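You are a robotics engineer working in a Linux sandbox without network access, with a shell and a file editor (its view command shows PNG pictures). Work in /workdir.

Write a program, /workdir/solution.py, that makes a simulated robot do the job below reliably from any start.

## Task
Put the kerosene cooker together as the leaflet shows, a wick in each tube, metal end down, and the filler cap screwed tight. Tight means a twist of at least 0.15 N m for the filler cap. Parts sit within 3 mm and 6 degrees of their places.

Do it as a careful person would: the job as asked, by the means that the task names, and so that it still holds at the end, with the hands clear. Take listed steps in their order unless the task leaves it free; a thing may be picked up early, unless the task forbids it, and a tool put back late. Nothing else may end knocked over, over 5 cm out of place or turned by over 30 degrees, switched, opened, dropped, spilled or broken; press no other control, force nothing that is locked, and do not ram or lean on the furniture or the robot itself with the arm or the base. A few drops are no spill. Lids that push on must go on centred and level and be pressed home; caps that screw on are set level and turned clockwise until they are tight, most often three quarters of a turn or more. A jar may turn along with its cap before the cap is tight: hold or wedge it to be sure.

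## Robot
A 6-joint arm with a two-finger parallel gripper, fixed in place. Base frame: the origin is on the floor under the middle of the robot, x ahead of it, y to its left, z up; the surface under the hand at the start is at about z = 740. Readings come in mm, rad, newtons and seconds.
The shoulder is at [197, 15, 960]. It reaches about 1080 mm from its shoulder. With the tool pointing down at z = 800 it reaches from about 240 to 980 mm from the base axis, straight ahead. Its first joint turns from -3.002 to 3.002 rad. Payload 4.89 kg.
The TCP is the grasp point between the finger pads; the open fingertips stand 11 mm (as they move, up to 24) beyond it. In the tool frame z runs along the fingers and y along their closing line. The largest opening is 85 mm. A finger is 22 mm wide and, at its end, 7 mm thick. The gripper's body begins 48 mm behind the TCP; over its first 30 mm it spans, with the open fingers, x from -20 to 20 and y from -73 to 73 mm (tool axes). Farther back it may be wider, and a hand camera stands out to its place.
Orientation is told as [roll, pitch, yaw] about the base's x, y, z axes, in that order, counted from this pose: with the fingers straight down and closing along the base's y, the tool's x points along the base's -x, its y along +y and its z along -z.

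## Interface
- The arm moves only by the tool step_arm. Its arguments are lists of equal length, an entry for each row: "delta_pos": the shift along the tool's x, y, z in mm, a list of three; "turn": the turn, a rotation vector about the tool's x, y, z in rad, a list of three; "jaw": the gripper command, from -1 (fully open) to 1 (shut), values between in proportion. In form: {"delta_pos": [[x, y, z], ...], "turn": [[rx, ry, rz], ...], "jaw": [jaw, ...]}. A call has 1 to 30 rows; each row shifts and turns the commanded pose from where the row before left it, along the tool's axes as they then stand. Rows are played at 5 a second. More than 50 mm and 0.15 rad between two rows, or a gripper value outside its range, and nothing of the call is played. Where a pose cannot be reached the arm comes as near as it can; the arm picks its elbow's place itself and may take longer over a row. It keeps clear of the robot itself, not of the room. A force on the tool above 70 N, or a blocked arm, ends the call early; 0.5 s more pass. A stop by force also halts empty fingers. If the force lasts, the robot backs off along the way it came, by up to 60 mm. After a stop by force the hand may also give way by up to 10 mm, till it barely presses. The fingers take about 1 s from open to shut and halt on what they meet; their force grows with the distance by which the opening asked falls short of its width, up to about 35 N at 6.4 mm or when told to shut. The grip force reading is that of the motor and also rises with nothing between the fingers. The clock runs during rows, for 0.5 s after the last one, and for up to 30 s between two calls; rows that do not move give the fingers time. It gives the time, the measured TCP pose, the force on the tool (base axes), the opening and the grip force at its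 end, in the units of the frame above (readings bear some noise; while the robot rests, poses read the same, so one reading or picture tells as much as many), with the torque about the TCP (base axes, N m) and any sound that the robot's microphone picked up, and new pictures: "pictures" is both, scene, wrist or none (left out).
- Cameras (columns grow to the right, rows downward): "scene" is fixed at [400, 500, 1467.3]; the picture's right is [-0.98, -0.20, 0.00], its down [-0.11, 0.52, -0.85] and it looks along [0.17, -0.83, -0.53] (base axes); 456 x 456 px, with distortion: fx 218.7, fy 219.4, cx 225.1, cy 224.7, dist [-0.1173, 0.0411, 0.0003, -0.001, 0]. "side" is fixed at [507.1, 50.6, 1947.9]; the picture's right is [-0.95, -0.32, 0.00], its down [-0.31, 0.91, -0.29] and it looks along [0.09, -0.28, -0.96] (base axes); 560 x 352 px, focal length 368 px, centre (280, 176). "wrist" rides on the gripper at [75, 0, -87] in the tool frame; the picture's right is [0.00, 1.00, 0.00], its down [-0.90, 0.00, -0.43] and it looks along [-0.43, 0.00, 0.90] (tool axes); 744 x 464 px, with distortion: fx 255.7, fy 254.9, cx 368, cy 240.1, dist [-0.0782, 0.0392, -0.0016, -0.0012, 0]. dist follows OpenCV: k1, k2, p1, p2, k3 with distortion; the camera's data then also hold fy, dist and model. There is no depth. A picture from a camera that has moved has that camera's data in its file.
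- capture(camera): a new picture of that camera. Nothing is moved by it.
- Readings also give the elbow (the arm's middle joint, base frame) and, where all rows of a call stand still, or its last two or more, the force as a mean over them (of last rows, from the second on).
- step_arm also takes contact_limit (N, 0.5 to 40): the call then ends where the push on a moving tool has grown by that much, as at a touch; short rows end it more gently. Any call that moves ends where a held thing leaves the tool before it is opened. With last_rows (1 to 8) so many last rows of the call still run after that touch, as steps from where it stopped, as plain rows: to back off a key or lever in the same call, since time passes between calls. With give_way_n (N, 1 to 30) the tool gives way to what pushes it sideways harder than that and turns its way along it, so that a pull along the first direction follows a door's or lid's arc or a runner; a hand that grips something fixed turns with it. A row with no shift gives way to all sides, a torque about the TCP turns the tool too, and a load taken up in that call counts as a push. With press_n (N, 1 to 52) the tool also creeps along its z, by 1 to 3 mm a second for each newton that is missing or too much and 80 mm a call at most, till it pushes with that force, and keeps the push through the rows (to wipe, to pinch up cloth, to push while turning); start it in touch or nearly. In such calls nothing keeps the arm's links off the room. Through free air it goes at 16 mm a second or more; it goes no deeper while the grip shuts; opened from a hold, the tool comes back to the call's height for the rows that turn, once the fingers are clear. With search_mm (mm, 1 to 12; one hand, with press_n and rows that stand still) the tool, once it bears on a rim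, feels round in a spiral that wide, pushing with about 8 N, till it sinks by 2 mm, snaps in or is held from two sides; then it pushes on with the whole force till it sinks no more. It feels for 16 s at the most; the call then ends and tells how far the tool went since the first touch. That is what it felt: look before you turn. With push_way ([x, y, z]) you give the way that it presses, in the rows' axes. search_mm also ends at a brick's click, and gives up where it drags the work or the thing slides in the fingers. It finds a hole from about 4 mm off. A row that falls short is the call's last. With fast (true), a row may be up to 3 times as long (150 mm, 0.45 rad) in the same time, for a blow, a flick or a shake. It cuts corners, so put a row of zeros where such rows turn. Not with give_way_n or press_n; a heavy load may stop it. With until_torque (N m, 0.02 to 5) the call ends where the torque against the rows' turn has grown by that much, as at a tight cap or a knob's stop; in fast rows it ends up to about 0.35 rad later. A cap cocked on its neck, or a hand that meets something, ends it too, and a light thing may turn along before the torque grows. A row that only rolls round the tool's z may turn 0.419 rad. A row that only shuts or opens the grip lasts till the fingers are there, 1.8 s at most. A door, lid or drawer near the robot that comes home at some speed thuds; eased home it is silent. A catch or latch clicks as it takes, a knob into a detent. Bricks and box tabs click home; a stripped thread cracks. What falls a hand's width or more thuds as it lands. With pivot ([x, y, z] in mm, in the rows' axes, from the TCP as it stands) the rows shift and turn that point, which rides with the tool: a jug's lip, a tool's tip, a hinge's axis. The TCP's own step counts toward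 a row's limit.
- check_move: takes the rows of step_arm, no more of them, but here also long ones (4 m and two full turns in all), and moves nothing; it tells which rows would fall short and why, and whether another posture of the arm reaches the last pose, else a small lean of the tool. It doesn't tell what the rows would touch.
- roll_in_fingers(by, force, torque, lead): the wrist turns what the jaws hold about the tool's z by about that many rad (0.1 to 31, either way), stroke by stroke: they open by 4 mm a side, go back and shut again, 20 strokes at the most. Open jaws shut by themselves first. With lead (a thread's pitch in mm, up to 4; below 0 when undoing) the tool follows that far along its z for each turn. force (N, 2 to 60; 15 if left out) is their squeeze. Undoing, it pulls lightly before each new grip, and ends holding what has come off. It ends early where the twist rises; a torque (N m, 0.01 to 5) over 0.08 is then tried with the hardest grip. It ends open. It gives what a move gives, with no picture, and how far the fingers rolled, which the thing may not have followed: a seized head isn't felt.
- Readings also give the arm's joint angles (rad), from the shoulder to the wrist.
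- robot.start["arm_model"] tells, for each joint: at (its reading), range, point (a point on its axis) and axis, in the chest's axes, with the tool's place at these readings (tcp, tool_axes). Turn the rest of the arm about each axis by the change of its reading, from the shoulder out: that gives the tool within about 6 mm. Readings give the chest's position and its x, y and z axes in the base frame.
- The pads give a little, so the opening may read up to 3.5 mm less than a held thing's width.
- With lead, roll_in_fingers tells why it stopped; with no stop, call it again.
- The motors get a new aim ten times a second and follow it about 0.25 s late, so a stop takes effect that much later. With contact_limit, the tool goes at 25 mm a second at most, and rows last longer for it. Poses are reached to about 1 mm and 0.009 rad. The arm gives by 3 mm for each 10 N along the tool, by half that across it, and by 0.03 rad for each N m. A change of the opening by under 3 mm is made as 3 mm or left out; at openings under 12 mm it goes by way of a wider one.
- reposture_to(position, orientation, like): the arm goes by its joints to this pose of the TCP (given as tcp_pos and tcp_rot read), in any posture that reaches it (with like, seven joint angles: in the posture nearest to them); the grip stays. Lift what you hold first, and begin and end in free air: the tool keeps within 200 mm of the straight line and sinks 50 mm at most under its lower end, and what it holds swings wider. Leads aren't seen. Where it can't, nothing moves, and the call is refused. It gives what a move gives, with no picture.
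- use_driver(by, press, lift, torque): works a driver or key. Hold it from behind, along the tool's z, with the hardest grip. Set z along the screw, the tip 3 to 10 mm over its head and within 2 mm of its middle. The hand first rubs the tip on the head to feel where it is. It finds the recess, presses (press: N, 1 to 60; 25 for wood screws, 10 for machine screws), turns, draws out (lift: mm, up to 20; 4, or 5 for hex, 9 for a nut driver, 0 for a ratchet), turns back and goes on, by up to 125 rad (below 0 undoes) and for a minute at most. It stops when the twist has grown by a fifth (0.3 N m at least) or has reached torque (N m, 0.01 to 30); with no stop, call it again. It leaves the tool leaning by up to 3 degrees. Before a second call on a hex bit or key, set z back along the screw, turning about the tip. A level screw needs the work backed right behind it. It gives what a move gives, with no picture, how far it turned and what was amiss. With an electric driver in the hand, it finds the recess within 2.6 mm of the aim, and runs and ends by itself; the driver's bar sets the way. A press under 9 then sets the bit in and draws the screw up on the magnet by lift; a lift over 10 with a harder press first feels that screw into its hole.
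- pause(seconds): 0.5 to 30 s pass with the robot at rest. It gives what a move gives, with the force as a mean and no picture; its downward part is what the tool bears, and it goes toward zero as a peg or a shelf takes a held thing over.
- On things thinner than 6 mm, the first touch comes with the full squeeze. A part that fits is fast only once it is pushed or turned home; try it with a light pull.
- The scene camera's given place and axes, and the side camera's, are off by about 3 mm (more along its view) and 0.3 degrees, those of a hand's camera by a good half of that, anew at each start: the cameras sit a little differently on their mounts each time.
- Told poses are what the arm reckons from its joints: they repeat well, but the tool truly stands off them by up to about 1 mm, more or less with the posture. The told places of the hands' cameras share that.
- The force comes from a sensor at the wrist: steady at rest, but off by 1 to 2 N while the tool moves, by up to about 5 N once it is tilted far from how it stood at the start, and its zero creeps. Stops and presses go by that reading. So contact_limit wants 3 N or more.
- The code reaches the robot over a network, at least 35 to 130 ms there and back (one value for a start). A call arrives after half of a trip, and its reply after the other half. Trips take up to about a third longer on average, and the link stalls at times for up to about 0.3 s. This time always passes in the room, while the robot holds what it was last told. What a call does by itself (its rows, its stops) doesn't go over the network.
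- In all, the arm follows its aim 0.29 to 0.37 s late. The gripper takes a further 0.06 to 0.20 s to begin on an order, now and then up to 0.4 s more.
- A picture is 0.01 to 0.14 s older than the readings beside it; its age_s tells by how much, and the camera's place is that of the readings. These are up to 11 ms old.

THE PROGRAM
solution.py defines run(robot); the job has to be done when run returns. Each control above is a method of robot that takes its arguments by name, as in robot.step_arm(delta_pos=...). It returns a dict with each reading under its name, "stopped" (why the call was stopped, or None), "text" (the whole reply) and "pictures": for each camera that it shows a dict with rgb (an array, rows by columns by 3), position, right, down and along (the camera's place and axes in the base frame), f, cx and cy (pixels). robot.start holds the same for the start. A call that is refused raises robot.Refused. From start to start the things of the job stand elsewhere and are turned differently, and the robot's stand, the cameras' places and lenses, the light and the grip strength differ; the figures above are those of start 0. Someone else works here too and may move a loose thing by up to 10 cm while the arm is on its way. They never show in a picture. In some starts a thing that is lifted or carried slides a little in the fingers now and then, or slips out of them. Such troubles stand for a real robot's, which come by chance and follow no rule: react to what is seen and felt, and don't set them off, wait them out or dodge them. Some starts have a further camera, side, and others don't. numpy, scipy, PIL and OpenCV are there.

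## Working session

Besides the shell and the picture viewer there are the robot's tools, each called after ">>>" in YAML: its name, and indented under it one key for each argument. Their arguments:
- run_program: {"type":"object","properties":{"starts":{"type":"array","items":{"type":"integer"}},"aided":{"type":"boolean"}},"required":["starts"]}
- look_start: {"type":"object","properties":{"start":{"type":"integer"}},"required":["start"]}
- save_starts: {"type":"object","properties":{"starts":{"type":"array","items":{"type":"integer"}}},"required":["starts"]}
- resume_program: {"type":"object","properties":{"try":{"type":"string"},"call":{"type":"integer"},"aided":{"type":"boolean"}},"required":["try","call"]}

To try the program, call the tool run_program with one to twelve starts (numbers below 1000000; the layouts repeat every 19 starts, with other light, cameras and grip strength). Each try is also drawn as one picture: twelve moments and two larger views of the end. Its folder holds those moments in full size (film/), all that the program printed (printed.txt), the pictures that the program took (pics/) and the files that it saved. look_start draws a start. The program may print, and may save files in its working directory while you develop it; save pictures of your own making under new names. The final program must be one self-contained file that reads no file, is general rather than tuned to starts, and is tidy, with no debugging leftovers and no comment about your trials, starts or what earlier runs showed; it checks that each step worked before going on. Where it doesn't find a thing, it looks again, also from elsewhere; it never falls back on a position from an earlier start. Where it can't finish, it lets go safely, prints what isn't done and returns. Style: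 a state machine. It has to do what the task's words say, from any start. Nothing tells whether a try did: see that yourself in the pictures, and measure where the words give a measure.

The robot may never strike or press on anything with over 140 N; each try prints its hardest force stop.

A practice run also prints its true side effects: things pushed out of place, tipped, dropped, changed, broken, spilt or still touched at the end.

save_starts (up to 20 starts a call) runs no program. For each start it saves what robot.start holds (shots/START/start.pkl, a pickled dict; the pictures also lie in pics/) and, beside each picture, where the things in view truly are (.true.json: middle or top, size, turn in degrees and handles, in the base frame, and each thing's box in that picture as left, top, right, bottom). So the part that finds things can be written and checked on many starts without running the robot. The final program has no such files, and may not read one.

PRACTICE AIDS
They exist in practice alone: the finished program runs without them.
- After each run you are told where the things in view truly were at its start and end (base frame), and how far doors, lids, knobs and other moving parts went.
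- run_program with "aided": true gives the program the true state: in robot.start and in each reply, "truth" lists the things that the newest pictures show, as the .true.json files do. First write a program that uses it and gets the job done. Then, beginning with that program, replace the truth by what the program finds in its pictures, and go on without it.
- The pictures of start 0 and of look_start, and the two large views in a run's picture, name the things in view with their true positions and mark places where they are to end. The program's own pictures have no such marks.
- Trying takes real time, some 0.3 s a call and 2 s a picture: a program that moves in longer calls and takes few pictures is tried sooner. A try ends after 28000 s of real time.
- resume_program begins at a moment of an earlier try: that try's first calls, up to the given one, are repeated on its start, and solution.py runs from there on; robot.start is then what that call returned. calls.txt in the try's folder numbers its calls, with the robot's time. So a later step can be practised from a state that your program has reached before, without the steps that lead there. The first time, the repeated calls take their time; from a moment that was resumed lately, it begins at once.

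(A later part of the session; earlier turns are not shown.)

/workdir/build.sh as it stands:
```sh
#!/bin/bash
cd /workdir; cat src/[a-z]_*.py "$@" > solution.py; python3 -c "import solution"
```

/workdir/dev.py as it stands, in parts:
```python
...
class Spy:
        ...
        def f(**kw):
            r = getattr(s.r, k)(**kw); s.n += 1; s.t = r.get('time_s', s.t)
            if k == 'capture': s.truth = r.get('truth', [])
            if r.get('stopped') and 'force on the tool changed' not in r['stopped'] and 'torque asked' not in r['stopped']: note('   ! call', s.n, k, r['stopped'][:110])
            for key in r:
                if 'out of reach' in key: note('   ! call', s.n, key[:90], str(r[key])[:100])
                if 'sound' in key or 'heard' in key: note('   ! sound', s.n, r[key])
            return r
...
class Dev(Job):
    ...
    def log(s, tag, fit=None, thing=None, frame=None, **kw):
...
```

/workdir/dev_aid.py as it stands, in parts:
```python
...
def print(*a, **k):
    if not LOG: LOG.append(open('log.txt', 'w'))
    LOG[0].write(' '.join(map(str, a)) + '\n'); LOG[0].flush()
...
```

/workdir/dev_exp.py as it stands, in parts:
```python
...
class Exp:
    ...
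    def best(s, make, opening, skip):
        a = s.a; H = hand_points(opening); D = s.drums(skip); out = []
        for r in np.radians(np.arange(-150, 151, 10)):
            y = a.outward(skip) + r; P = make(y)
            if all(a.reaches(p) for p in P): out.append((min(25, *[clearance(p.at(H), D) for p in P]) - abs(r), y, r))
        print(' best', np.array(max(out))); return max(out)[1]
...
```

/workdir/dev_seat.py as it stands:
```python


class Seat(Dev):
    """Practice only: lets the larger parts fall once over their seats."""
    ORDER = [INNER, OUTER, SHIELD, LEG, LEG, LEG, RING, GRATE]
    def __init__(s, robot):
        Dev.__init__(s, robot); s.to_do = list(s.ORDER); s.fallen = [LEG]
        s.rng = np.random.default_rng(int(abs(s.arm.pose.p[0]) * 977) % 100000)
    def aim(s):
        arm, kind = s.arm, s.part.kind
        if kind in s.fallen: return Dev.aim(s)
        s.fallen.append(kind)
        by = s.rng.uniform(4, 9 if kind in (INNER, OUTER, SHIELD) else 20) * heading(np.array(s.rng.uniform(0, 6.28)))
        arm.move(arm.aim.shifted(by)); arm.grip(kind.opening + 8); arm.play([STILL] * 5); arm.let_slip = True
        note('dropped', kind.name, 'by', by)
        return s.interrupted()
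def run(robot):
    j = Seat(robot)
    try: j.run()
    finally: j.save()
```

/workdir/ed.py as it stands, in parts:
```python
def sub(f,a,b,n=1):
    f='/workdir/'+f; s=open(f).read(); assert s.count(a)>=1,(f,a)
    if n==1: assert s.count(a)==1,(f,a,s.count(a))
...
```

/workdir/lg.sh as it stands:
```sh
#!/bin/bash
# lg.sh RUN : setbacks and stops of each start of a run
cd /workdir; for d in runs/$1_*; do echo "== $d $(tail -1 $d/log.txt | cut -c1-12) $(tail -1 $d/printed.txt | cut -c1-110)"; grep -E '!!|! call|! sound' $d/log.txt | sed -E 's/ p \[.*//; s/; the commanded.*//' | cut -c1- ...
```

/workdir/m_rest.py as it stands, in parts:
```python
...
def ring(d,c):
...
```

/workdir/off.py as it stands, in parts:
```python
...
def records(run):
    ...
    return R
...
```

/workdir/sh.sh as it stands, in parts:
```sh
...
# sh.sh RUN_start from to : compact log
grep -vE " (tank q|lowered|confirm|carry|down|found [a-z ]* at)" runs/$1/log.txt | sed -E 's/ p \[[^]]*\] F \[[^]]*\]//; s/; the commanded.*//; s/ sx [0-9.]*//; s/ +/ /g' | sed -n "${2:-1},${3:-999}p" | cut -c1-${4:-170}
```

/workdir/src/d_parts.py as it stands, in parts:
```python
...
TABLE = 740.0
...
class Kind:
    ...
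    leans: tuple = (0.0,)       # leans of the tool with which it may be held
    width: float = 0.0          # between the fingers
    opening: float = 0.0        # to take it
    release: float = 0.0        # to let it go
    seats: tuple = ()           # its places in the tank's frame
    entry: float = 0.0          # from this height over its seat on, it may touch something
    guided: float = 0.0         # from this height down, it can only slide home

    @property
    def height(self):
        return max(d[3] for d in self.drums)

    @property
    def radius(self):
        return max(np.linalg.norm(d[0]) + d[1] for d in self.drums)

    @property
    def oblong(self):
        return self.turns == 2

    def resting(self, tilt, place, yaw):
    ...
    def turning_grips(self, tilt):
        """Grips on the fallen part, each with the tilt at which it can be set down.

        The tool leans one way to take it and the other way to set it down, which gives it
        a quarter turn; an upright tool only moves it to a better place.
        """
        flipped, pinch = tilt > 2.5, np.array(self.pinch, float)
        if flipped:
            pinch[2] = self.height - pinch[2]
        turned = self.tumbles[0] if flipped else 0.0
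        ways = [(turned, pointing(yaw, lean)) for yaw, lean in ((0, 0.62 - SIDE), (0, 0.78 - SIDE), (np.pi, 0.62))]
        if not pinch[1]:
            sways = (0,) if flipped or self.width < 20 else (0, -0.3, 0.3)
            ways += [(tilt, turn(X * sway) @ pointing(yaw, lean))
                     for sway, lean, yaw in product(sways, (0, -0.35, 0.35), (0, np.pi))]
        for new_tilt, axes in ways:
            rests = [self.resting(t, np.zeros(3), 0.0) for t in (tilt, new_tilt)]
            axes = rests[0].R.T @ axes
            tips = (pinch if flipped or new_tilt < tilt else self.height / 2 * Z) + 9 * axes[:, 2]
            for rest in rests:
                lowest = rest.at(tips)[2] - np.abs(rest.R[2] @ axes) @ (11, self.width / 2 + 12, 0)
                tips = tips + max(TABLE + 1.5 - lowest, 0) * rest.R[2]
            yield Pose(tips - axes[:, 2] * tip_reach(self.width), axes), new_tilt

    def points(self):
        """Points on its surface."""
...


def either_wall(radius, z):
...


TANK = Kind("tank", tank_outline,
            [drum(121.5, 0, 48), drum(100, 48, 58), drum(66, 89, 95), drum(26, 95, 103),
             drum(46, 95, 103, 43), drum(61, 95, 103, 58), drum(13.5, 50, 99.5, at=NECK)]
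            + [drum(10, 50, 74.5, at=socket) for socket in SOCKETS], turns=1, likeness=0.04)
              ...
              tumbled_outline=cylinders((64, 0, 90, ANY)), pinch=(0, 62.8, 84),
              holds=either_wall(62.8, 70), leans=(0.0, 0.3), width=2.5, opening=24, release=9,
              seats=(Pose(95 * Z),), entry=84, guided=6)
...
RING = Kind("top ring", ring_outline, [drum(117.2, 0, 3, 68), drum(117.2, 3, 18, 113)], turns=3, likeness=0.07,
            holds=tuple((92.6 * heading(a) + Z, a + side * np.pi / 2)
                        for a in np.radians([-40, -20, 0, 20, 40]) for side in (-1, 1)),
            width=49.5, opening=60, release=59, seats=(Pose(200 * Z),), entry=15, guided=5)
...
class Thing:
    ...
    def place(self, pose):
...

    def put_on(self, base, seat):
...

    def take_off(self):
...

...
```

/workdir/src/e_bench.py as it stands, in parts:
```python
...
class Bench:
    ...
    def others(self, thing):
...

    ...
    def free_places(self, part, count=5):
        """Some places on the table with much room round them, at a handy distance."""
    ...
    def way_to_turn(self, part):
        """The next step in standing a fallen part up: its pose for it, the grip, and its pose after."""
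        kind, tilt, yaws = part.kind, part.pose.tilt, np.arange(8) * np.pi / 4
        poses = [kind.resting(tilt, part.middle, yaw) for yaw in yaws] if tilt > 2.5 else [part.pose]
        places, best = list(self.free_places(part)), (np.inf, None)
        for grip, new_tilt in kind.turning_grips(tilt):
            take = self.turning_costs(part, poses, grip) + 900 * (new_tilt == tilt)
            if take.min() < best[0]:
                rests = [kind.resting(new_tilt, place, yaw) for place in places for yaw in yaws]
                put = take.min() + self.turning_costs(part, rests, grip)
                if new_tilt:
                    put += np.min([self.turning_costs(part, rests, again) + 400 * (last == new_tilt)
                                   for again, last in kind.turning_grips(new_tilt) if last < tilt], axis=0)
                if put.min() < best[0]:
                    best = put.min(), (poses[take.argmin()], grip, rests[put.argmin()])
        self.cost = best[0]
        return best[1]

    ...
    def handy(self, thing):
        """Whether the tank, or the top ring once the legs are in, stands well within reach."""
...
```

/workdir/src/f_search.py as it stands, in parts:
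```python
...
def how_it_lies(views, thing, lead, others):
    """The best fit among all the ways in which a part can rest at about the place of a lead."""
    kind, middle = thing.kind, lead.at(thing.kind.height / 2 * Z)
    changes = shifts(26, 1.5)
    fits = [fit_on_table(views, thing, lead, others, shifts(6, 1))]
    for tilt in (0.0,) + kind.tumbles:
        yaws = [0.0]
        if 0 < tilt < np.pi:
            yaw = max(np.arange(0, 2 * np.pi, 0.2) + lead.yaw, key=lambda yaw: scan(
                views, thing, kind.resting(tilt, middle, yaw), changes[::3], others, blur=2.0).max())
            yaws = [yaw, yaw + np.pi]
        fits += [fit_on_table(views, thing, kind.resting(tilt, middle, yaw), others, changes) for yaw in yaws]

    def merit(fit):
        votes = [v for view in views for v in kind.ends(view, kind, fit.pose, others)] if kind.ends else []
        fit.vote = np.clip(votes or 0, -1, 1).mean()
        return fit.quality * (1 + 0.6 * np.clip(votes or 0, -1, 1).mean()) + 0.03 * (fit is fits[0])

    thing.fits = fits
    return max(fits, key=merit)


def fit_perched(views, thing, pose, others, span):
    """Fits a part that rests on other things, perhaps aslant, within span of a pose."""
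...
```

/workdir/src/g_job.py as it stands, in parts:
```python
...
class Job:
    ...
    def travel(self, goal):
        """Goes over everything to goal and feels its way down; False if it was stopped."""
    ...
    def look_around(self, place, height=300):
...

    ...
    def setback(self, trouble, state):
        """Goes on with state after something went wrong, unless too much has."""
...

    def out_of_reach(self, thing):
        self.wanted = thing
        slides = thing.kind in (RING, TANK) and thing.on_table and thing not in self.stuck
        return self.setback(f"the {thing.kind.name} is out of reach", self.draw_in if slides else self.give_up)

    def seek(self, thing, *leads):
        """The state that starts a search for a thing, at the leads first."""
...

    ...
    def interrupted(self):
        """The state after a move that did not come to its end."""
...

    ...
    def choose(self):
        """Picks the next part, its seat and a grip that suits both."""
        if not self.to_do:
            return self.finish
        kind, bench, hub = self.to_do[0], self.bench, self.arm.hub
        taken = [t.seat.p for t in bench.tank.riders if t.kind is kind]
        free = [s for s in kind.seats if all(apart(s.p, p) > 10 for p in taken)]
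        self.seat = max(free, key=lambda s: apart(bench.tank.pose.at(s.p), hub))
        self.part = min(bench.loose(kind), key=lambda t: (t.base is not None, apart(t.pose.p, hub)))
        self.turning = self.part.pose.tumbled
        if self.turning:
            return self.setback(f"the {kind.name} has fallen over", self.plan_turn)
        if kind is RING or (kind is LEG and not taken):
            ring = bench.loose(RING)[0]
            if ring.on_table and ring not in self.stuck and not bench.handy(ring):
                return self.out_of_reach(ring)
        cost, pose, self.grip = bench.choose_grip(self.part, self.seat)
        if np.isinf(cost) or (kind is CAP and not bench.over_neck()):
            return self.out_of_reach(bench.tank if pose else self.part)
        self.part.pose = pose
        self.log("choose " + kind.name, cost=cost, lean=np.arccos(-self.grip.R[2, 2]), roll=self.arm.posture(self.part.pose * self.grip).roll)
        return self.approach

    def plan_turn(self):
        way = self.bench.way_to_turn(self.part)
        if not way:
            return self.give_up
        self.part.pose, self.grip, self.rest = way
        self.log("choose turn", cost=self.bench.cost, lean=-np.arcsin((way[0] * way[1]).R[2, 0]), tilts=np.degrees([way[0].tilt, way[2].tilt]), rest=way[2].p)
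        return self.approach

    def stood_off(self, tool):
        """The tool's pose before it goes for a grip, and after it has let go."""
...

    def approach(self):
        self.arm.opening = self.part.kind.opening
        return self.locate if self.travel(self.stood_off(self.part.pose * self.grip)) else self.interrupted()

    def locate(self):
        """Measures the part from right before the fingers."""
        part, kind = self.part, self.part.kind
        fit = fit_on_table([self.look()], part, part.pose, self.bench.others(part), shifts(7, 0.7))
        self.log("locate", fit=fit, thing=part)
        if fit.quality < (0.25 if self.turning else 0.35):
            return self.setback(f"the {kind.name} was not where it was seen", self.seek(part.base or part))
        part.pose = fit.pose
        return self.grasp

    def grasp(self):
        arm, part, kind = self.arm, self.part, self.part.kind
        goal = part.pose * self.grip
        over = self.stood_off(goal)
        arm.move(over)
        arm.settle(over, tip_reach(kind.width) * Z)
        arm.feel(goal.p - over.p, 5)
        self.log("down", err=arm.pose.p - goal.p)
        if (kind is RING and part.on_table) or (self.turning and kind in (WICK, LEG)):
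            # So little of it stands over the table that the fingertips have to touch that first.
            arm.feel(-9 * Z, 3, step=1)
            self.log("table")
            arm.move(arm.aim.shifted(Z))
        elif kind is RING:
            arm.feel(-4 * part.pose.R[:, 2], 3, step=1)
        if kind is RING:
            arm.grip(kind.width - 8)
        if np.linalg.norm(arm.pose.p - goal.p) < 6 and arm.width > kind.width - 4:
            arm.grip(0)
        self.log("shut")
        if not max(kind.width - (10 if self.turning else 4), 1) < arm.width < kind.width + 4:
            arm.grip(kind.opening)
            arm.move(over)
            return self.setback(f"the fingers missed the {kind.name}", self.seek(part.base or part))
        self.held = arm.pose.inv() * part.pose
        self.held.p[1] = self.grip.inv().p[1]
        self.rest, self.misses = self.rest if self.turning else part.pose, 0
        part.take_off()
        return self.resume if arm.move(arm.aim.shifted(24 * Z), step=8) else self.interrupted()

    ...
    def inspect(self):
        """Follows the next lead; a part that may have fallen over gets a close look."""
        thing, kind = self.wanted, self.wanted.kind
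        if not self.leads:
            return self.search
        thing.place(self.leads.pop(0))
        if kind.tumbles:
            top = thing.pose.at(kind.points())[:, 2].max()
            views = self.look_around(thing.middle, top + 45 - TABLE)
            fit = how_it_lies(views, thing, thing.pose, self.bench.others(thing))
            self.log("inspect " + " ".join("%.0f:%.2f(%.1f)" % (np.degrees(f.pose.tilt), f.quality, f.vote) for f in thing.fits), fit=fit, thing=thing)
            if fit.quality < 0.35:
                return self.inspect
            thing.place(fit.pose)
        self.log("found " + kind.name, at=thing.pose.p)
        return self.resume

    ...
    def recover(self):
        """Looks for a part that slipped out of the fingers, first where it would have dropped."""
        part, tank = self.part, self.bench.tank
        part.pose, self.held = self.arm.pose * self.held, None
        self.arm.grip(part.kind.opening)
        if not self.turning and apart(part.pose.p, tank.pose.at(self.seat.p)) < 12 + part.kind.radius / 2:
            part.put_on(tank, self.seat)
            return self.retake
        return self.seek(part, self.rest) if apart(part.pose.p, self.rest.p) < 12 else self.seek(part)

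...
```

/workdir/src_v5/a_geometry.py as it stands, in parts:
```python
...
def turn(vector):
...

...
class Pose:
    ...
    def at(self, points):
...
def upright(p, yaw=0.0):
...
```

```bash
cd /workdir && ./build.sh dev.py && cat > t_q.py <<'E'
from off import *
R = records('024_start137')
for r in R:
    if 75 < r['n'] < 200:
        T = {t['name']: t for t in r['truth']}
        tk = T.get('stove tank')
        print(r['n'], r['by'], [(n[:5], np.array(T[n]['centre']) - (tk['centre'] if tk else 0), T[n]['tilt'], T[n]['foot_top_z']) for n in ('outer burner sleeve', 'inner burner sleeve') if n in T])
E
python3 t_q.py
```

```text
81 aim [('outer', array([  2.,   0., 181.]), 1, [931.0, 1013.0]), ('inner', array([ 0., -1., 86.]), 0, [835.0, 919.0])]
84 aim [('outer', array([  0.,  -1., 172.]), 0, [923.0, 1003.0]), ('inner', array([ 0., -1., 86.]), 0, [835.0, 919.0])]
87 confirm [('outer', array([ 0.,  0., 84.]), 0, [835.0, 915.0]), ('inner', array([ 0., -1., 86.]), 0, [835.0, 919.0])]
90 check [('outer', array([ 0.,  0., 84.]), 0, [835.0, 915.0]), ('inner', array([ 0.,  0., 86.]), 0, [835.0, 919.0])]
93 locate [('outer', array([ 0.,  0., 84.]), 0, [835.0, 915.0]), ('inner', array([ 0.,  0., 86.]), 0, [835.0, 919.0])]
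106 look_from [('outer', array([-9., -7., 88.]), 5, [833.0, 926.0]), ('inner', array([ 0.,  0., 86.]), 0, [835.0, 919.0])]
108 look_from [('outer', array([-9., -7., 88.]), 5, [833.0, 926.0]), ('inner', array([ 0.,  0., 86.]), 0, [835.0, 919.0])]
110 look_from [('outer', array([-9., -7., 88.]), 5, [833.0, 926.0]), ('inner', array([ 0.,  0., 86.]), 0, [835.0, 919.0])]
113 locate [('outer', array([-9., -7., 88.]), 5, [833.0, 926.0]), ('inner', array([ 0.,  0., 86.]), 0, [835.0, 919.0])]
121 aim [('outer', array([-9., -6., 88.]), 5, [833.0, 925.0]), ('inner', array([ 0.,  0., 86.]), 0, [835.0, 919.0])]
123 aim [('outer', array([-9., -6., 88.]), 5, [833.0, 925.0]), ('inner', array([ 0.,  0., 86.]), 0, [835.0, 919.0])]
128 confirm [('outer', array([-8., -7., 89.]), 6, [833.0, 927.0]), ('inner', array([ 0.,  0., 86.]), 0, [835.0, 919.0])]
130 aim [('outer', array([-7., -7., 88.]), 5, [833.0, 925.0]), ('inner', array([ 0.,  0., 86.]), 0, [835.0, 919.0])]
132 aim [('outer', array([-7., -7., 88.]), 5, [833.0, 925.0]), ('inner', array([ 0.,  0., 86.]), 0, [835.0, 919.0])]
137 confirm [('outer', array([ -3., -10.,  92.]), 10, [832.0, 934.0]), ('inner', array([ 0.,  0., 86.]), 0, [835.0, 919.0])]
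139 aim [('outer', array([ 2., -7., 88.]), 4, [834.0, 923.0]), ('inner', array([ 0.,  0., 86.]), 0, [835.0, 919.0])]
144 aim [('outer', array([ 2., -7., 88.]), 4, [834.0, 923.0]), ('inner', array([ 0.,  0., 86.]), 0, [835.0, 919.0])]
152 confirm [('outer', array([-5., -3., 88.]), 5, [833.0, 925.0]), ('inner', array([ 0.,  0., 86.]), 0, [835.0, 919.0])]
154 aim [('outer', array([ 1.,  0., 84.]), 0, [835.0, 915.0]), ('inner', array([ 0.,  0., 86.]), 0, [835.0, 919.0])]
157 aim [('outer', array([ 1.,  0., 84.]), 0, [835.0, 915.0]), ('inner', array([ 0.,  0., 86.]), 0, [835.0, 919.0])]
163 confirm [('outer', array([-2., -1., 85.]), 2, [834.0, 918.0]), ('inner', array([ 0.,  0., 86.]), 0, [835.0, 919.0])]
165 aim [('outer', array([ 0., -1., 84.]), 0, [835.0, 915.0]), ('inner', array([ 0.,  0., 86.]), 0, [835.0, 919.0])]
168 aim [('outer', array([ 0., -1., 84.]), 0, [835.0, 915.0]), ('inner', array([ 0.,  0., 86.]), 0, [835.0, 919.0])]
173 confirm [('outer', array([-5., -2., 89.]), 6, [833.0, 926.0]), ('inner', array([ 0.,  0., 86.]), 0, [835.0, 919.0])]
175 aim [('outer', array([ 0., -1., 84.]), 0, [835.0, 915.0]), ('inner', array([ 0.,  0., 86.]), 0, [835.0, 919.0])]
178 aim [('outer', array([ 0., -1., 84.]), 0, [835.0, 915.0]), ('inner', array([ 0.,  0., 86.]), 0, [835.0, 919.0])]
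183 confirm [('outer', array([-3., -2., 86.]), 3, [834.0, 921.0]), ('inner', array([ 0.,  0., 86.]), 0, [835.0, 919.0])]
185 aim [('outer', array([ 0.,  0., 84.]), 0, [835.0, 915.0]), ('inner', array([ 0.,  0., 86.]), 0, [835.0, 919.0])]
188 aim [('outer', array([ 0.,  0., 84.]), 0, [835.0, 915.0]), ('inner', array([ 0.,  0., 86.]), 0, [835.0, 919.0])]
194 confirm [('outer', array([ 0.,  1., 84.]), 0, [835.0, 915.0]), ('inner', array([ 0.,  0., 86.]), 0, [835.0, 919.0])]
197 check [('outer', array([ 1.,  0., 84.]), 0, [835.0, 915.0]), ('inner', array([ 0.,  0., 86.]), 0, [835.0, 919.0])]
```

```bash
cd /workdir && cat t_sl.py; for r in 013 014 015 019 020 021 023; do python3 t_sl.py $r 2>/dev/null | cut -c1-220; done | head -70
```

```text
import glob, re, sys
import numpy as np
for f in sorted(sum((glob.glob(f'runs/{k}*/log.txt') for k in sys.argv[1:]), [])):
    L = open(f).read().split('\n'); name = None; first = False; out = []; g = None
    for l in L:
        m = re.search(r'choose (.*) cost', l)
        if m: name = m.group(1)
        if ' shut ' in l and g is None: g = l.split(' g ')[1].split()[0]
        if ' carry ' in l: first = True
        if 'in hand' in l and first:
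            first = False
            d = np.array(re.search(r' d \[(.*?)\]', l).group(1).split(), float)
            t = re.search(r'true-fit \[(.*?)\]', l); tz = float(t.group(1).split()[2]) if t else 0
            r = np.array(re.search(r' r \[(.*?)\]', l).group(1).split(), float)
            if abs(d[0]) > 2.6 or abs(d[2] - tz) > 3.2 or np.abs(r).max() > 2: out.append(f'{name[:5]}({d[0]:.0f},{d[2]-tz:.0f},r{np.abs(r).max():.0f})')
        if 'left the tool' in l: out.append('OUT:' + name[:5])
    if g: print(f[5:-8], g, ' '.join(out))
013_start1 43.5 strai(-9,-10,r0)
013_start10 23.7 OUT:top r
013_start12 25.1 strai(-1,-4,r0) fille(-7,-9,r1)
013_start13 38.9 outer(2,10,r0)
013_start16 42.8 fille(-3,0,r0) OUT:outer heat (4,9,r2)
013_start3 19.6 wick(1,4,r0) wick(1,3,r2) OUT:outer outer(-5,6,r1) outer(2,14,r0)
013_start5 43.6 wick(-1,-0,r2) inner(-0,-4,r1) inner(-0,-4,r0)
013_start7 20.2 strai(-0,-4,r0) fille(2,-4,r1) wick(0,-5,r0) wick(0,-4,r0) wick(1,-4,r1) wick(-0,-4,r1) wick(0,-4,r0) wick(3,-4,r0) inner(-0,-6,r1) heat (-1,-4,r0) leg(1,-4,r0) top r(-0,-3,r1) top r(-0,-4,r0)
014_start19 37.4 heat (1,7,r1)
014_start21 39.6 wick(3,0,r1)
014_start23 41.2 
014_start27 28.9 
014_start30 25.4 wick(-6,-1,r1)
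014_start35 24.9 
014_start36 24.8 
014_start37 24.3 strai(-3,-4,r0) fille(-0,4,r1) wick(-8,2,r1) OUT:heat  OUT:heat  OUT:heat  leg(-3,-0,r1)
015_start42 23.1 
015_start44 27.8 
015_start46 26.7 wick(3,0,r1) wick(-11,-1,r1)
015_start47 21.8 wick(6,-0,r0)
015_start51 42.0 wick(3,-0,r1) wick(3,-0,r0)
015_start52 43.9 
015_start53 29.1 OUT:fille
015_start54 33.6 OUT:inner OUT:outer heat (0,8,r1)
020_start81 29.5 
021_start100 27.8 wick(3,0,r1)
021_start101 25.9 
021_start102 23.6 wick(4,0,r1) wick(4,0,r1) leg(3,-0,r2)
021_start103 27.5 wick(3,-0,r1) wick(9,0,r0) wick(3,-0,r0) wick(3,0,r0) heat (1,6,r0)
021_start104 43.7 
021_start105 27.2 wick(2,0,r2)
021_start106 23.6 heat (3,0,r0)
021_start107 34.7 wick(-1,0,r2)
023_start121 30.5 
023_start122 33.6 OUT:fille OUT:top r
023_start124 27.6 wick(3,-0,r0) wick(3,-0,r0)
023_start130 42.3 
```

```bash
cd /workdir && for f in runs/02[1-4]*/log.txt; do awk -v f=$f '/choose heat shield/{s=1} /choose leg|choose top/{s=0} s && /confirm/{print f, $0}' $f; done | sed -E 's/runs.//; s/.log.txt//; s/ F \[[^]]*\]//; s/ +/ /g' | cut -c1-150
```

```text
021_start100 279 637.7 confirm p [ 669. -244.9 933. ] w 3.5 g 25.1 off [-2.1 2.4 6.9] tilt 0.97
021_start100 291 674.3 confirm p [ 665.7 -244.7 932.6] w 3.9 g 24.7 off [-5.3 0.6 7. ] tilt 1.17
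021_start100 302 707.1 confirm p [ 673.3 -254.4 927.2] w 3.5 g 24.5 off [ 1.5 -0. 3.5] tilt 2.17
021_start101 257 581.2 confirm p [ 799.6 -147. 932.1] w 3.5 g 22.5 off [-3.5 2. 6.1] tilt 1.99
021_start101 271 620.2 confirm p [ 800.1 -154.6 932.2] w 3.8 g 22.8 off [-1.3 -1.5 3.3] tilt 2.72
021_start102 283 668.5 confirm p [ 824. -129.6 932.5] w 3.9 g 20.4 off [-0.1 -1.7 4.5] tilt 1.36
021_start103 265 603.1 confirm p [ 862.1 -166.4 932.8] w 3.6 g 24.0 off [-0. 0.3 0.9] tilt 0.27
021_start104 249 558.6 confirm p [ 626.1 -328.4 928.8] w 3.6 g 40.1 off [-2. -1. 1.5] tilt 0.84
021_start105 274 645.9 confirm p [ 794.8 -339.1 933.9] w 4.3 g 23.7 off [-0.7 -1.3 3.5] tilt 2.72
021_start106 256 600.4 confirm p [ 697.8 -228.6 926.9] w 3.5 g 19.7 off [ 0.5 -1.3 2.8] tilt 1.42
021_start107 267 630.6 confirm p [ 787.2 -236.5 927.1] w 4.0 g 31.2 off [-2.2 0.9 3.1] tilt 1.86
023_start121 259 602.9 confirm p [ 865.5 -149.6 932.2] w 3.6 g 27.1 off [-0.1 -0.5 4.4] tilt 0.25
023_start122 296 722.6 confirm p [ 847.4 -162. 928.6] w 3.6 g 30.3 off [-2. 2.4 0.2] tilt 1.33
023_start124 272 670.6 confirm p [ 756.3 -464.7 933.2] w 4.0 g 24.8 off [-0.4 1.1 5.1] tilt 0.28
023_start130 268 640.6 confirm p [ 795.1 -296.3 932.7] w 4.0 g 38.5 off [-0.9 -0.9 4.3] tilt 0.23
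024_start133 132 311.9 confirm p [ 769.4 -320. 932.9] w 3.6 g 24.8 off [-0.7 -0.1 4.9] tilt 0.18
024_start135 121 302.2 confirm p [ 807.9 -280.2 932.5] w 3.6 g 24.5 off [-0.9 -0.7 3.1] tilt 0.3
024_start137 128 317.9 confirm p [ 748.3 -328.9 940. ] w 3.5 g 26.8 off [-3.8 -4.2 14. ] tilt 1.66
024_start137 137 350.4 confirm p [ 749.5 -332.8 938.6] w 3.5 g 26.0 off [ 1.4 -5.7 12.6] tilt 0.11
024_start137 152 389.6 confirm p [ 745.3 -324.5 939. ] w 3.5 g 26.8 off [-6.6 -0.6 13.5] tilt 0.37
024_start137 163 424.7 confirm p [ 745. -321.7 933.9] w 3.5 g 26.3 off [-5.1 1. 8.3] tilt 0.61
024_start137 173 459.2 confirm p [ 747.4 -328.8 934.1] w 3.5 g 26.5 off [-0.9 -4.2 8.9] tilt 0.25
024_start137 183 493.5 confirm p [ 745.1 -324.8 934. ] w 3.5 g 26.5 off [-4.5 -1.3 8.8] tilt 0.59
024_start137 194 513.0 confirm p [ 751.6 -328.4 927.1] w 3.5 g 26.2 off [ 1. -0.1 2.2] tilt 0.69
024_start139 140 334.2 confirm p [ 802.2 -151.9 932.1] w 3.6 g 27.9 off [ 0.6 -0.7 3. ] tilt 0.03
024_start142 159 387.7 confirm p [ 628.6 -328.6 933.6] w 4.0 g 31.2 off [0.2 1. 5.6] tilt 0.18
```

```bash
cd /workdir && cat > e1.py <<'E'
from ed import *
sub('src/d_parts.py', 'holds=either_wall(62.8, 70)', 'holds=either_wall(62.8, 72)')
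sub('src/d_parts.py', '''    @property
    def on_table(self):
        return self.pose.p[2] < TABLE + 3
''', '''    @property
    def perched(self):
        """Whether it has come to rest on other parts, and not in a seat or holder."""
        return not self.base and self.pose.at(self.kind.points())[:, 2].min() > TABLE + 20
''')
G = 'src/g_job.py'
sub(G, 'thing.kind in (RING, TANK) and thing.on_table and thing not in self.stuck', 'thing.kind in (RING, TANK) and not thing.perched and thing not in self.stuck')
sub(G, 'if ring.on_table and ring not in self.stuck and not bench.handy(ring):', 'if not (ring.perched or ring in self.stuck or bench.handy(ring)):')
sub(G, '(kind is RING and part.on_table)', '(kind is RING and not part.perched)')
sub(G, '''        return self.locate if self.travel(self.stood_off(self.part.pose * self.grip)) else self.interrupted()
''', '''        if not self.travel(self.stood_off(self.part.pose * self.grip)):
            return self.interrupted()
        return self.grasp if self.part.perched else self.locate
''')
sub(G, '''            return self.setback(f"the fingers missed the {kind.name}", self.seek(part.base or part))
''', '''            again = self.retake if part.perched else self.seek(part.base or part)
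            return self.setback(f"the fingers missed the {kind.name}", again)
''')
sub(G, '''        self.rest, self.misses = self.rest if self.turning else part.pose, 0
        part.take_off()
''', '''        if not self.turning:
            self.rest = Pose(next(self.bench.free_places(part)), upright(Z, part.pose.yaw).R) if part.perched else part.pose
        self.misses = 0
        part.take_off()
''')
sub(G, '''        part, kind = self.part, self.part.kind
        views = self.look_around(part.pose.p, part.pose.p[2] + kind.height + 80 - TABLE)
        fit = fit_perched(views, part, part.pose, self.bench.others(part), 20 + kind.radius / 2)
''', '''        part, kind = self.part, self.part.kind
        if not part.base:
            part.put_on(self.bench.tank, self.seat)
        views = self.look_around(part.pose.p, part.pose.p[2] + kind.height + 80 - TABLE)
        fit = fit_perched(views, part, part.pose, self.bench.others(part), 20 + kind.radius / 2)
''')
sub(G, '''            part.put_on(tank, self.seat)
            return self.retake
''', '''            return self.retake
''')
sub(G, 'Pose(next(self.bench.free_places(part)), upright(Z, part.pose.yaw).R)', 'upright(next(self.bench.free_places(part)), part.pose.yaw)')
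E
python3 e1.py; grep -n "on_table" src/*.py; cat src/a_geometry.py
```

```text
src/f_search.py:114:        return fit_on_table(views, thing, pose, others, shifts(5, 1))
src/f_search.py:117:def fit_on_table(views, thing, pose, others, changes):
src/f_search.py:130:    fits = [fit_on_table(views, thing, lead, others, shifts(6, 1))]
src/f_search.py:137:        fits += [fit_on_table(views, thing, kind.resting(tilt, middle, yaw), others, changes) for yaw in yaws]
src/g_job.py:232:        fit = fit_on_table([self.look()], part, part.pose, self.bench.others(part), shifts(7, 0.7))
"""Assembles the kerosene cooker in the leaflet's order, by wrist camera and touch.

Lengths are in mm, angles in rad, forces in N. A part's frame has its origin in
the middle of its underside and z along its axis; the tank's x points at its neck.
"""
from collections import namedtuple
from dataclasses import dataclass
from itertools import product

import cv2
import numpy as np
from scipy.spatial.transform import Rotation

# ---------------------------------------------------------------- geometry

X, Y, Z = np.eye(3)
TOOL_DOWN = np.diag([-1.0, 1.0, -1.0])


def turn(vector):
    return Rotation.from_rotvec(vector).as_matrix()


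def turn_vector(matrix):
    return Rotation.from_matrix(matrix).as_rotvec()


def unit(v):
    return v / np.linalg.norm(v, axis=-1, keepdims=True)


def heading(angle):
    return np.stack([np.cos(angle), np.sin(angle), np.zeros_like(angle)], axis=-1)


def bearing(v):
    return np.arctan2(v[1], v[0])


def wrap(angle, period=2 * np.pi):
    return (angle + period / 2) % period - period / 2


def apart(a, b):
    """Horizontal distance."""
    return np.linalg.norm((np.asarray(a) - b)[..., :2], axis=-1)


def swing(a, b):
    """The shortest rotation that takes direction a to direction b."""
    axis = np.cross(a, b)
    size = np.linalg.norm(axis)
    return turn(axis / size * np.arctan2(size, a @ b)) if size > 1e-9 else np.eye(3)


class Pose:
    def __init__(self, p=(0, 0, 0), R=None):
        self.p = np.array(p, float)
        self.R = np.eye(3) if R is None else R

    def __mul__(self, other):
        return Pose(self.at(other.p), self.R @ other.R)

    def inv(self):
        return Pose(-self.R.T @ self.p, self.R.T)

    def at(self, points):
        return np.asarray(points, float) @ self.R.T + self.p

    def local(self, points):
        return (np.asarray(points, float) - self.p) @ self.R

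    def shifted(self, by):
        return Pose(self.p + by, self.R)

    @property
    def yaw(self):
        return bearing(self.R[:, 0])

    @property
    def tilt(self):
        return np.arccos(np.clip(self.R[2, 2], -1, 1))

    @property
    def tumbled(self):
        return self.tilt > 0.6


def upright(p, yaw=0.0):
    return Pose(p, turn(Z * yaw))


def pointing(yaw, lean=0.0):
    """Tool axes with the camera behind and the fingers leaning toward the bearing yaw."""
    return turn(Z * yaw) @ turn(-Y * lean) @ TOOL_DOWN


def in_boxes(eye, points, boxes):
    """Whether the sight line from eye to each point passes through one of the boxes."""
    ray = points - eye
    ray = np.where(np.abs(ray) < 1e-9, 1e-9, ray)
    hit = np.zeros(points.shape[:-1], bool)
    for low, high in boxes:
        a, b = (low - eye) / ray, (high - eye) / ray
        near, far = np.minimum(a, b).max(-1), np.maximum(a, b).min(-1)
        hit |= (near < far) & (near < 1) & (far > 0)
    return hit


def drum(radius, bottom, top, bore=0.0, at=(0, 0)):
    """An upright cylinder or tube; parts are modelled as a few of them."""
    return np.array(at[:2], float), radius, bottom, top, bore


def in_drums(eye, points, drums):
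    """Whether the sight line from eye to each point passes through one of the drums."""
    ray = points - eye
    rise = np.where(np.abs(ray[..., 2]) < 1e-9, 1e-9, ray[..., 2])
    run = (ray[..., :2] ** 2).sum(-1) + 1e-9
    hit = np.zeros(points.shape[:-1], bool)
    for at, radius, bottom, top, bore in drums:
        a, b = (bottom + 0.4 - eye[2]) / rise, (top - 0.4 - eye[2]) / rise
        first, last = np.maximum(np.minimum(a, b), 0), np.minimum(np.maximum(a, b), 1)
        nearest = np.clip(ray[..., :2] @ (at - eye[:2]) / run, first, last)
        gaps = [apart(ray[..., :2] * t[..., None], at - eye[:2]) for t in (nearest, first, last)]
        hit |= (first < last) & (gaps[0] < radius - 0.4) & (np.maximum(*gaps[1:]) > bore + 0.4)
    return hit


def from_drums(points, drums):
    """Distance of each point from the nearest of the drums, below zero inside."""
    least = np.full(points.shape[:-1], np.inf)
    for at, radius, bottom, top, bore in drums:
        out = apart(points[..., :2], at)
        side = np.maximum(out - radius, bore - out) if bore else out - radius
        end = np.maximum(points[..., 2] - top, bottom - points[..., 2])
        least = np.minimum(least, np.where((side > 0) & (end > 0), np.hypot(side, end),
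                                           np.maximum(side, end)))
    return least
```

```bash
cd /workdir && cat > e2.py <<'E'
from ed import *
sub('src/f_search.py', '''        fit.vote = np.clip(votes or 0, -1, 1).mean()
''', '')
sub('src/f_search.py', '''    thing.fits = fits
''', '')
sub('src/e_bench.py', '''        self.cost = best[0]
''', '')
G = 'src/g_job.py'
sub(G, 'cost=self.bench.cost, ', '')
sub(G, '''self.log("inspect " + " ".join("%.0f:%.2f(%.1f)" % (np.degrees(f.pose.tilt), f.quality, f.vote) for f in thing.fits), fit=fit, thing=thing)''', 'self.log("inspect", fit=fit, thing=thing)')
sub('src/d_parts.py', '''        The tool leans one way to take it and the other way to set it down, which gives it
        a quarter turn; an upright tool only moves it to a better place.
''', '''        The tool leans one way to take it and the other way to set it down, which gives it
        a quarter turn. The grips that leave its tilt as it is only move it to a better place.
''')
E
python3 e2.py; ./build.sh dev.py dev_seat.py
```

```text
(no output)
```

>>> run_program:
  starts: [137,142,144,146]
  aided: true

```text
start 137: the program ran to its end; ended at 764 s after 327 calls; force stops 0; side effects: none; picture: runs/025_start137/film.png
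truly, at the start (base frame, mm): stove tank middle [782.0, -273.0, 791.0], turned -152.0 degrees; stove wick middle [865.0, 114.0, 777.0], turned -128.0 degrees; stove wick middle [844.0, 88.0, 777.0], turned -128.0 degrees; stove wick middle [823.0, 61.0, 777.0], turned -128.0 degrees; stove wick middle [802.0, 34.0, 777.0], turned -128.0 degrees; stove wick middle [781.0, 8.0, 777.0], turned -128.0 degrees; stove wick middle [759.0, -19.0, 777.0], turned -128.0 degrees; inner burner sleeve middle [553.0, -206.0, 782.0], turned -46.0 degrees; outer burner sleeve middle [485.0, -305.0, 780.0], turned -126.0 degrees; heat shield middle [425.0, -482.0, 785.0], turned 81.0 degrees; stove leg middle [1014.0, 178.0, 828.0], turned -150.0 degrees; stove leg middle [975.0, 156.0, 828.0], turned -150.0 degrees; stove leg middle [936.0, 133.0, 828.0], turned -150.0 degrees; top ring middle [1062.0, -37.0, 749.0], turned -129.0 degrees; pot grate middle [595.0, -622.0, 754.0], turned -152.0 degrees; fuel strainer middle [599.0, -137.0, 754.0], turned 26.0 degrees
truly, at the end (base frame, mm): stove tank middle [782.0, -273.0, 791.0], turned -152.0 degrees; stove wick middle [865.0, 114.0, 777.0], turned -128.0 degrees; stove wick middle [844.0, 88.0, 777.0], turned -128.0 degrees; stove wick middle [823.0, 61.0, 777.0], turned -128.0 degrees; stove wick middle [802.0, 34.0, 777.0], turned -128.0 degrees; stove wick middle [781.0, 8.0, 777.0], turned -128.0 degrees; stove wick middle [759.0, -19.0, 777.0], turned -128.0 degrees; inner burner sleeve middle [782.0, -274.0, 877.0], turned -42.0 degrees; outer burner sleeve middle [782.0, -272.0, 875.0], turned -62.0 degrees; heat shield middle [783.0, -274.0, 880.0], turned 125.0 degrees; stove leg middle [682.0, -269.0, 875.0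], turned -170.0 degrees; stove leg middle [836.0, -189.0, 875.0], turned 108.0 degrees; stove leg middle [828.0, -362.0, 875.0], turned -82.0 degrees; top ring middle [781.0, -274.0, 949.0], turned -152.0 degrees; pot grate middle [781.0, -273.0, 952.0], turned -107.0 degrees; fuel strainer middle [599.0, -137.0, 754.0], turned 26.0 degrees
The cooker is put together and its filler cap is tight.

start 142: the program ran to its end; ended at 680 s after 300 calls; force stops 0; side effects: none; picture: runs/025_start142/film.png
truly, at the start (base frame, mm): stove tank middle [669.0, -283.0, 791.0], turned -132.0 degrees; stove wick middle [688.0, 12.0, 777.0], turned -136.0 degrees; stove wick middle [591.0, -83.0, 777.0], turned -136.0 degrees; stove wick middle [567.0, -107.0, 777.0], turned -136.0 degrees; inner burner sleeve middle [521.0, -489.0, 782.0], turned -51.0 degrees; outer burner sleeve middle [378.0, -383.0, 780.0], turned -163.0 degrees; heat shield middle [246.0, -523.0, 785.0], turned -18.0 degrees; stove leg middle [822.0, 148.0, 828.0], turned -130.0 degrees; stove leg middle [793.0, 114.0, 828.0], turned -130.0 degrees; stove leg middle [764.0, 79.0, 828.0], turned -130.0 degrees; top ring middle [912.0, -103.0, 749.0], turned -36.0 degrees; pot grate middle [605.0, -662.0, 754.0], turned 38.0 degrees; fuel strainer middle [482.0, -348.0, 754.0], turned -145.0 degrees; filler cap middle [463.0, -213.0, 748.0], turned -163.0 degrees
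truly, at the end (base frame, mm): stove tank middle [670.0, -283.0, 791.0], turned -132.0 degrees; stove wick middle [688.0, 12.0, 777.0], turned -136.0 degrees; stove wick middle [664.0, -11.0, 777.0], turned -136.0 degrees; stove wick middle [640.0, -35.0, 777.0], turned -136.0 degrees; stove wick middle [616.0, -59.0, 777.0], turned -136.0 degrees; stove wick middle [591.0, -83.0, 777.0], turned -136.0 degrees; stove wick middle [567.0, -107.0, 777.0], turned -136.0 degrees; inner burner sleeve middle [669.0, -283.0, 877.0], turned -18.0 degrees; outer burner sleeve middle [670.0, -282.0, 875.0], turned -133.0 degrees; heat shield middle [669.0, -283.0, 880.0], turned 34.0 degrees; stove leg middle [574.0, -313.0, 875.0], turned -132.0 degrees; stove leg middle [691.0, -185.0, 875.0], turned 118.0 degrees; stove leg middle [743.0, -350.0, 875.0], turned -172.0 degrees; top ring middle [670.0, -282.0, 949.0], turned -13.0 degrees; pot grate middle [670.0, -283.0, 952.0], turned -177.0 degrees; fuel strainer middle [482.0, -348.0, 754.0], turned -145.0 degrees
The cooker is put together and its filler cap is tight.

start 144: the program ran to its end; ended at 733 s after 324 calls; force stops 0; side effects: none; picture: runs/025_start144/film.png
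truly, at the start (base frame, mm): stove tank middle [733.0, -176.0, 791.0], turned 124.0 degrees; stove wick middle [680.0, 49.0, 777.0], turned -136.0 degrees; inner burner sleeve middle [684.0, -451.0, 782.0], turned -157.0 degrees; outer burner sleeve middle [434.0, -274.0, 780.0], turned -7.0 degrees; heat shield middle [334.0, -455.0, 785.0], turned -163.0 degrees; stove leg middle [925.0, 276.0, 828.0], turned -134.0 degrees; stove leg middle [893.0, 244.0, 828.0], turned -134.0 degrees; stove leg middle [862.0, 212.0, 828.0], turned -134.0 degrees; top ring middle [965.0, 31.0, 749.0], turned -66.0 degrees; pot grate middle [551.0, -588.0, 754.0], turned 11.0 degrees; fuel strainer middle [509.0, -150.0, 754.0], turned -47.0 degrees; filler cap middle [517.0, -393.0, 748.0], turned -84.0 degrees
truly, at the end (base frame, mm): stove tank middle [733.0, -176.0, 791.0], turned 124.0 degrees; stove wick middle [803.0, 167.0, 777.0], turned -136.0 degrees; stove wick middle [779.0, 143.0, 777.0], turned -136.0 degrees; stove wick middle [754.0, 120.0, 777.0], turned -136.0 degrees; stove wick middle [730.0, 96.0, 777.0], turned -136.0 degrees; stove wick middle [705.0, 73.0, 777.0], turned -136.0 degrees; stove wick middle [680.0, 49.0, 777.0], turned -136.0 degrees; inner burner sleeve middle [733.0, -175.0, 877.0], turned -132.0 degrees; outer burner sleeve middle [733.0, -175.0, 875.0], turned 23.0 degrees; heat shield middle [733.0, -175.0, 880.0], turned -101.0 degrees; stove leg middle [651.0, -231.0, 875.0], turned -132.0 degrees; stove leg middle [726.0, -76.0, 875.0], turned 126.0 degrees; stove leg middle [823.0, -219.0, 875.0], turned 143.0 degrees; top ring middle [734.0, -176.0, 949.0], turned -116.0 degrees; pot grate middle [733.0, -175.0, 951.0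], turned 79.0 degrees; fuel strainer middle [509.0, -150.0, 754.0], turned -47.0 degrees
The cooker is put together and its filler cap is tight.

start 146: the program ran to its end; ended at 605 s after 253 calls; force stops 0; side effects: none; picture: runs/025_start146/film.png
truly, at the start (base frame, mm): stove tank middle [804.0, -291.0, 791.0], turned -130.0 degrees; inner burner sleeve middle [835.0, -580.0, 782.0], turned 98.0 degrees; outer burner sleeve middle [543.0, -392.0, 780.0], turned -120.0 degrees; heat shield middle [412.0, -525.0, 785.0], turned -135.0 degrees; stove leg middle [1018.0, 128.0, 828.0], turned -137.0 degrees; stove leg middle [985.0, 97.0, 828.0], turned -137.0 degrees; stove leg middle [952.0, 67.0, 828.0], turned -137.0 degrees; top ring middle [1050.0, -112.0, 749.0], turned -54.0 degrees; pot grate middle [665.0, -687.0, 754.0], turned -102.0 degrees; fuel strainer middle [705.0, -136.0, 754.0], turned -119.0 degrees; filler cap middle [606.0, -203.0, 748.0], turned 27.0 degrees
truly, at the end (base frame, mm): stove tank middle [804.0, -291.0, 791.0], turned -130.0 degrees; stove wick middle [857.0, 32.0, 777.0], turned -134.0 degrees; stove wick middle [833.0, 8.0, 777.0], turned -134.0 degrees; stove wick middle [809.0, -16.0, 777.0], turned -134.0 degrees; stove wick middle [785.0, -40.0, 777.0], turned -134.0 degrees; stove wick middle [762.0, -65.0, 777.0], turned -134.0 degrees; stove wick middle [738.0, -89.0, 777.0], turned -134.0 degrees; inner burner sleeve middle [804.0, -291.0, 877.0], turned 110.0 degrees; outer burner sleeve middle [803.0, -292.0, 875.0], turned -109.0 degrees; heat shield middle [804.0, -292.0, 880.0], turned -95.0 degrees; stove leg middle [710.0, -326.0, 875.0], turned -140.0 degrees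; stove leg middle [821.0, -192.0, 875.0], turned 130.0 degrees; stove leg middle [881.0, -356.0, 875.0], turned 173.0 degrees; top ring middle [1118.0, -57.0, 749.0], turned -54.0 degrees; pot grate middle [665.0, -687.0, 754.0], turned -102.0 degrees; fuel strainer middle [705.0, -136.0, 754.0], turned -119.0 degrees
Stopped: the top ring is out of reach. Not put in: top ring, grate.
```

```bash
cd /workdir; ./lg.sh 025 2>/dev/null | cut -c1-200 | head -50; echo; cat runs/025_start146/log.txt | sed -E 's/; the commanded.*//; s/ sx [0-9.]*//; s/ +/ /g' | grep -n -E "ring|drawn|!!|leads|choose" | tail -32 | cut -c1-200
```

```text
== runs/025_start137  326  761.9  The cooker is put together and its filler cap is tight.
  40  102.5 !! the inner sleeve slipped out
  59  150.6 !! the outer sleeve slipped out
   ! sound 97 thud
  98  248.4 !! the heat shield slipped out
 126  322.7 !! the heat shield did not go in
 138  357.1 !! the heat shield did not go in
 150  393.1 !! the heat shield did not go in
 164  415.5 !! the top ring is out of reach
== runs/025_start142  299  677.9  The cooker is put together and its filler cap is tight.
  40   99.0 !! the inner sleeve slipped out
  74  170.4 !! the outer sleeve slipped out
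   ! sound 111 thud
 112  265.3 !! the heat shield slipped out
   ! call 135 step_arm stopped in row 3: it sank and bears again, or is held from two sides
 136  328.6 !! the heat shield did not go in
 146  362.5 !! the heat shield did not go in
 234  538.9 !! the top ring slipped out
== runs/025_start144  323  730.7  The cooker is put together and its filler cap is tight.
  39  102.3 !! the inner sleeve slipped out
  80  183.7 !! the outer sleeve slipped out
   ! sound 117 thud
 118  281.9 !! the heat shield slipped out
 221  502.3 !! the fingers missed the top ring
 245  556.8 !! the top ring slipped out
 286  643.7 !! the grate slipped out
 301  681.3 !! the fingers missed the grate
== runs/025_start146  252  603.0  Stopped: the top ring is out of reach. Not put in: top ring, grate.
  40  100.8 !! the inner sleeve slipped out
  61  149.8 !! the outer sleeve slipped out
   ! sound 99 thud
 100  245.8 !! the heat shield slipped out
   ! call 124 step_arm stopped in row 3: it sank and bears again, or is held from two sides
 125  311.6 !! the heat shield did not go in
 136  345.5 !! the heat shield did not go in
 149  382.9 !! the heat shield did not go in

2: 27 51.8 found top ring at [1050.6 -110.8 740. ]
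11: 27 51.8 choose inner sleeve cost 30.05 lean 0.3 roll -0.09
17: 40 100.8 !! the inner sleeve slipped out p [ 799.2 -284.4 946.4] F [-1.2 -0.2 -0.4] w 84.0 g 0.0
19: 47 114.5 choose outer sleeve cost 313.31 lean 0.0 roll 0.05
25: 61 149.8 !! the outer sleeve slipped out p [ 820.8 -246.5 1006.4] F [-0.1 -0.3 -0.3] w 32.1 g 0.1
27: 68 163.8 choose outer sleeve cost 374.7 lean 0.0 roll -0.47
41: 86 215.7 choose heat shield cost 352.8 lean 0.0 roll -0.05
48: 100 245.8 !! the heat shield slipped out p [ 841.3 -238.4 1028.4] F [-1.1 0.2 -0.6] w 32.1 g 0.0
50: 107 259.3 choose heat shield cost 371.76 lean 0.0 roll 0.34
65: 125 311.6 !! the heat shield did not go in p [ 835.2 -232.2 939.9] F [-0.4 -0.1 1.7] w 4.1 g 25.7
76: 136 345.5 !! the heat shield did not go in p [ 835. -233.8 939.2] F [ 1.1 -1.5 4.6] w 4.1 g 25.3
87: 149 382.9 !! the heat shield did not go in p [ 831. -235.2 939.3] F [ 0.6 -0.9 5.6] w 4.1 g 25.4
98: 159 417.0 !! the heat shield did not go in p [ 827.2 -232.9 939.7] F [ 2.3 -1. 5.7] w 4.1 g 25.0
109: 172 438.0 !! the top ring is out of reach p [ 837.1 -238.8 973.2] F [-0.3 -0.4 -0.8] w 10.0 g 0.1
110: 172 438.0 choose leg cost 127.56 lean 0.25 roll -0.31
125: 191 479.5 choose leg cost 31.88 lean 0.25 roll -0.27
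140: 212 521.5 choose leg cost 53.13 lean 0.5 roll -0.05
155: 235 566.2 choose top ring cost 475.29 lean 0.0 roll 0.99
160: 246 591.8 !! the fingers missed the top ring p [ 961.1 -136.6 798.8] F [-0.2 0.2 -1. ] w 59.9 g 0.0
161: 252 603.0 found leads likeness [0.4] tilts [0.]
162: 252 603.0 found top ring at [1118.2 -56.7 740. ]
163: 252 603.0 !! the top ring is out of reach p [ 906. -94.5 1040.4] F [-0.5 -0.1 -0.1] w 59.9 g 0.0
```

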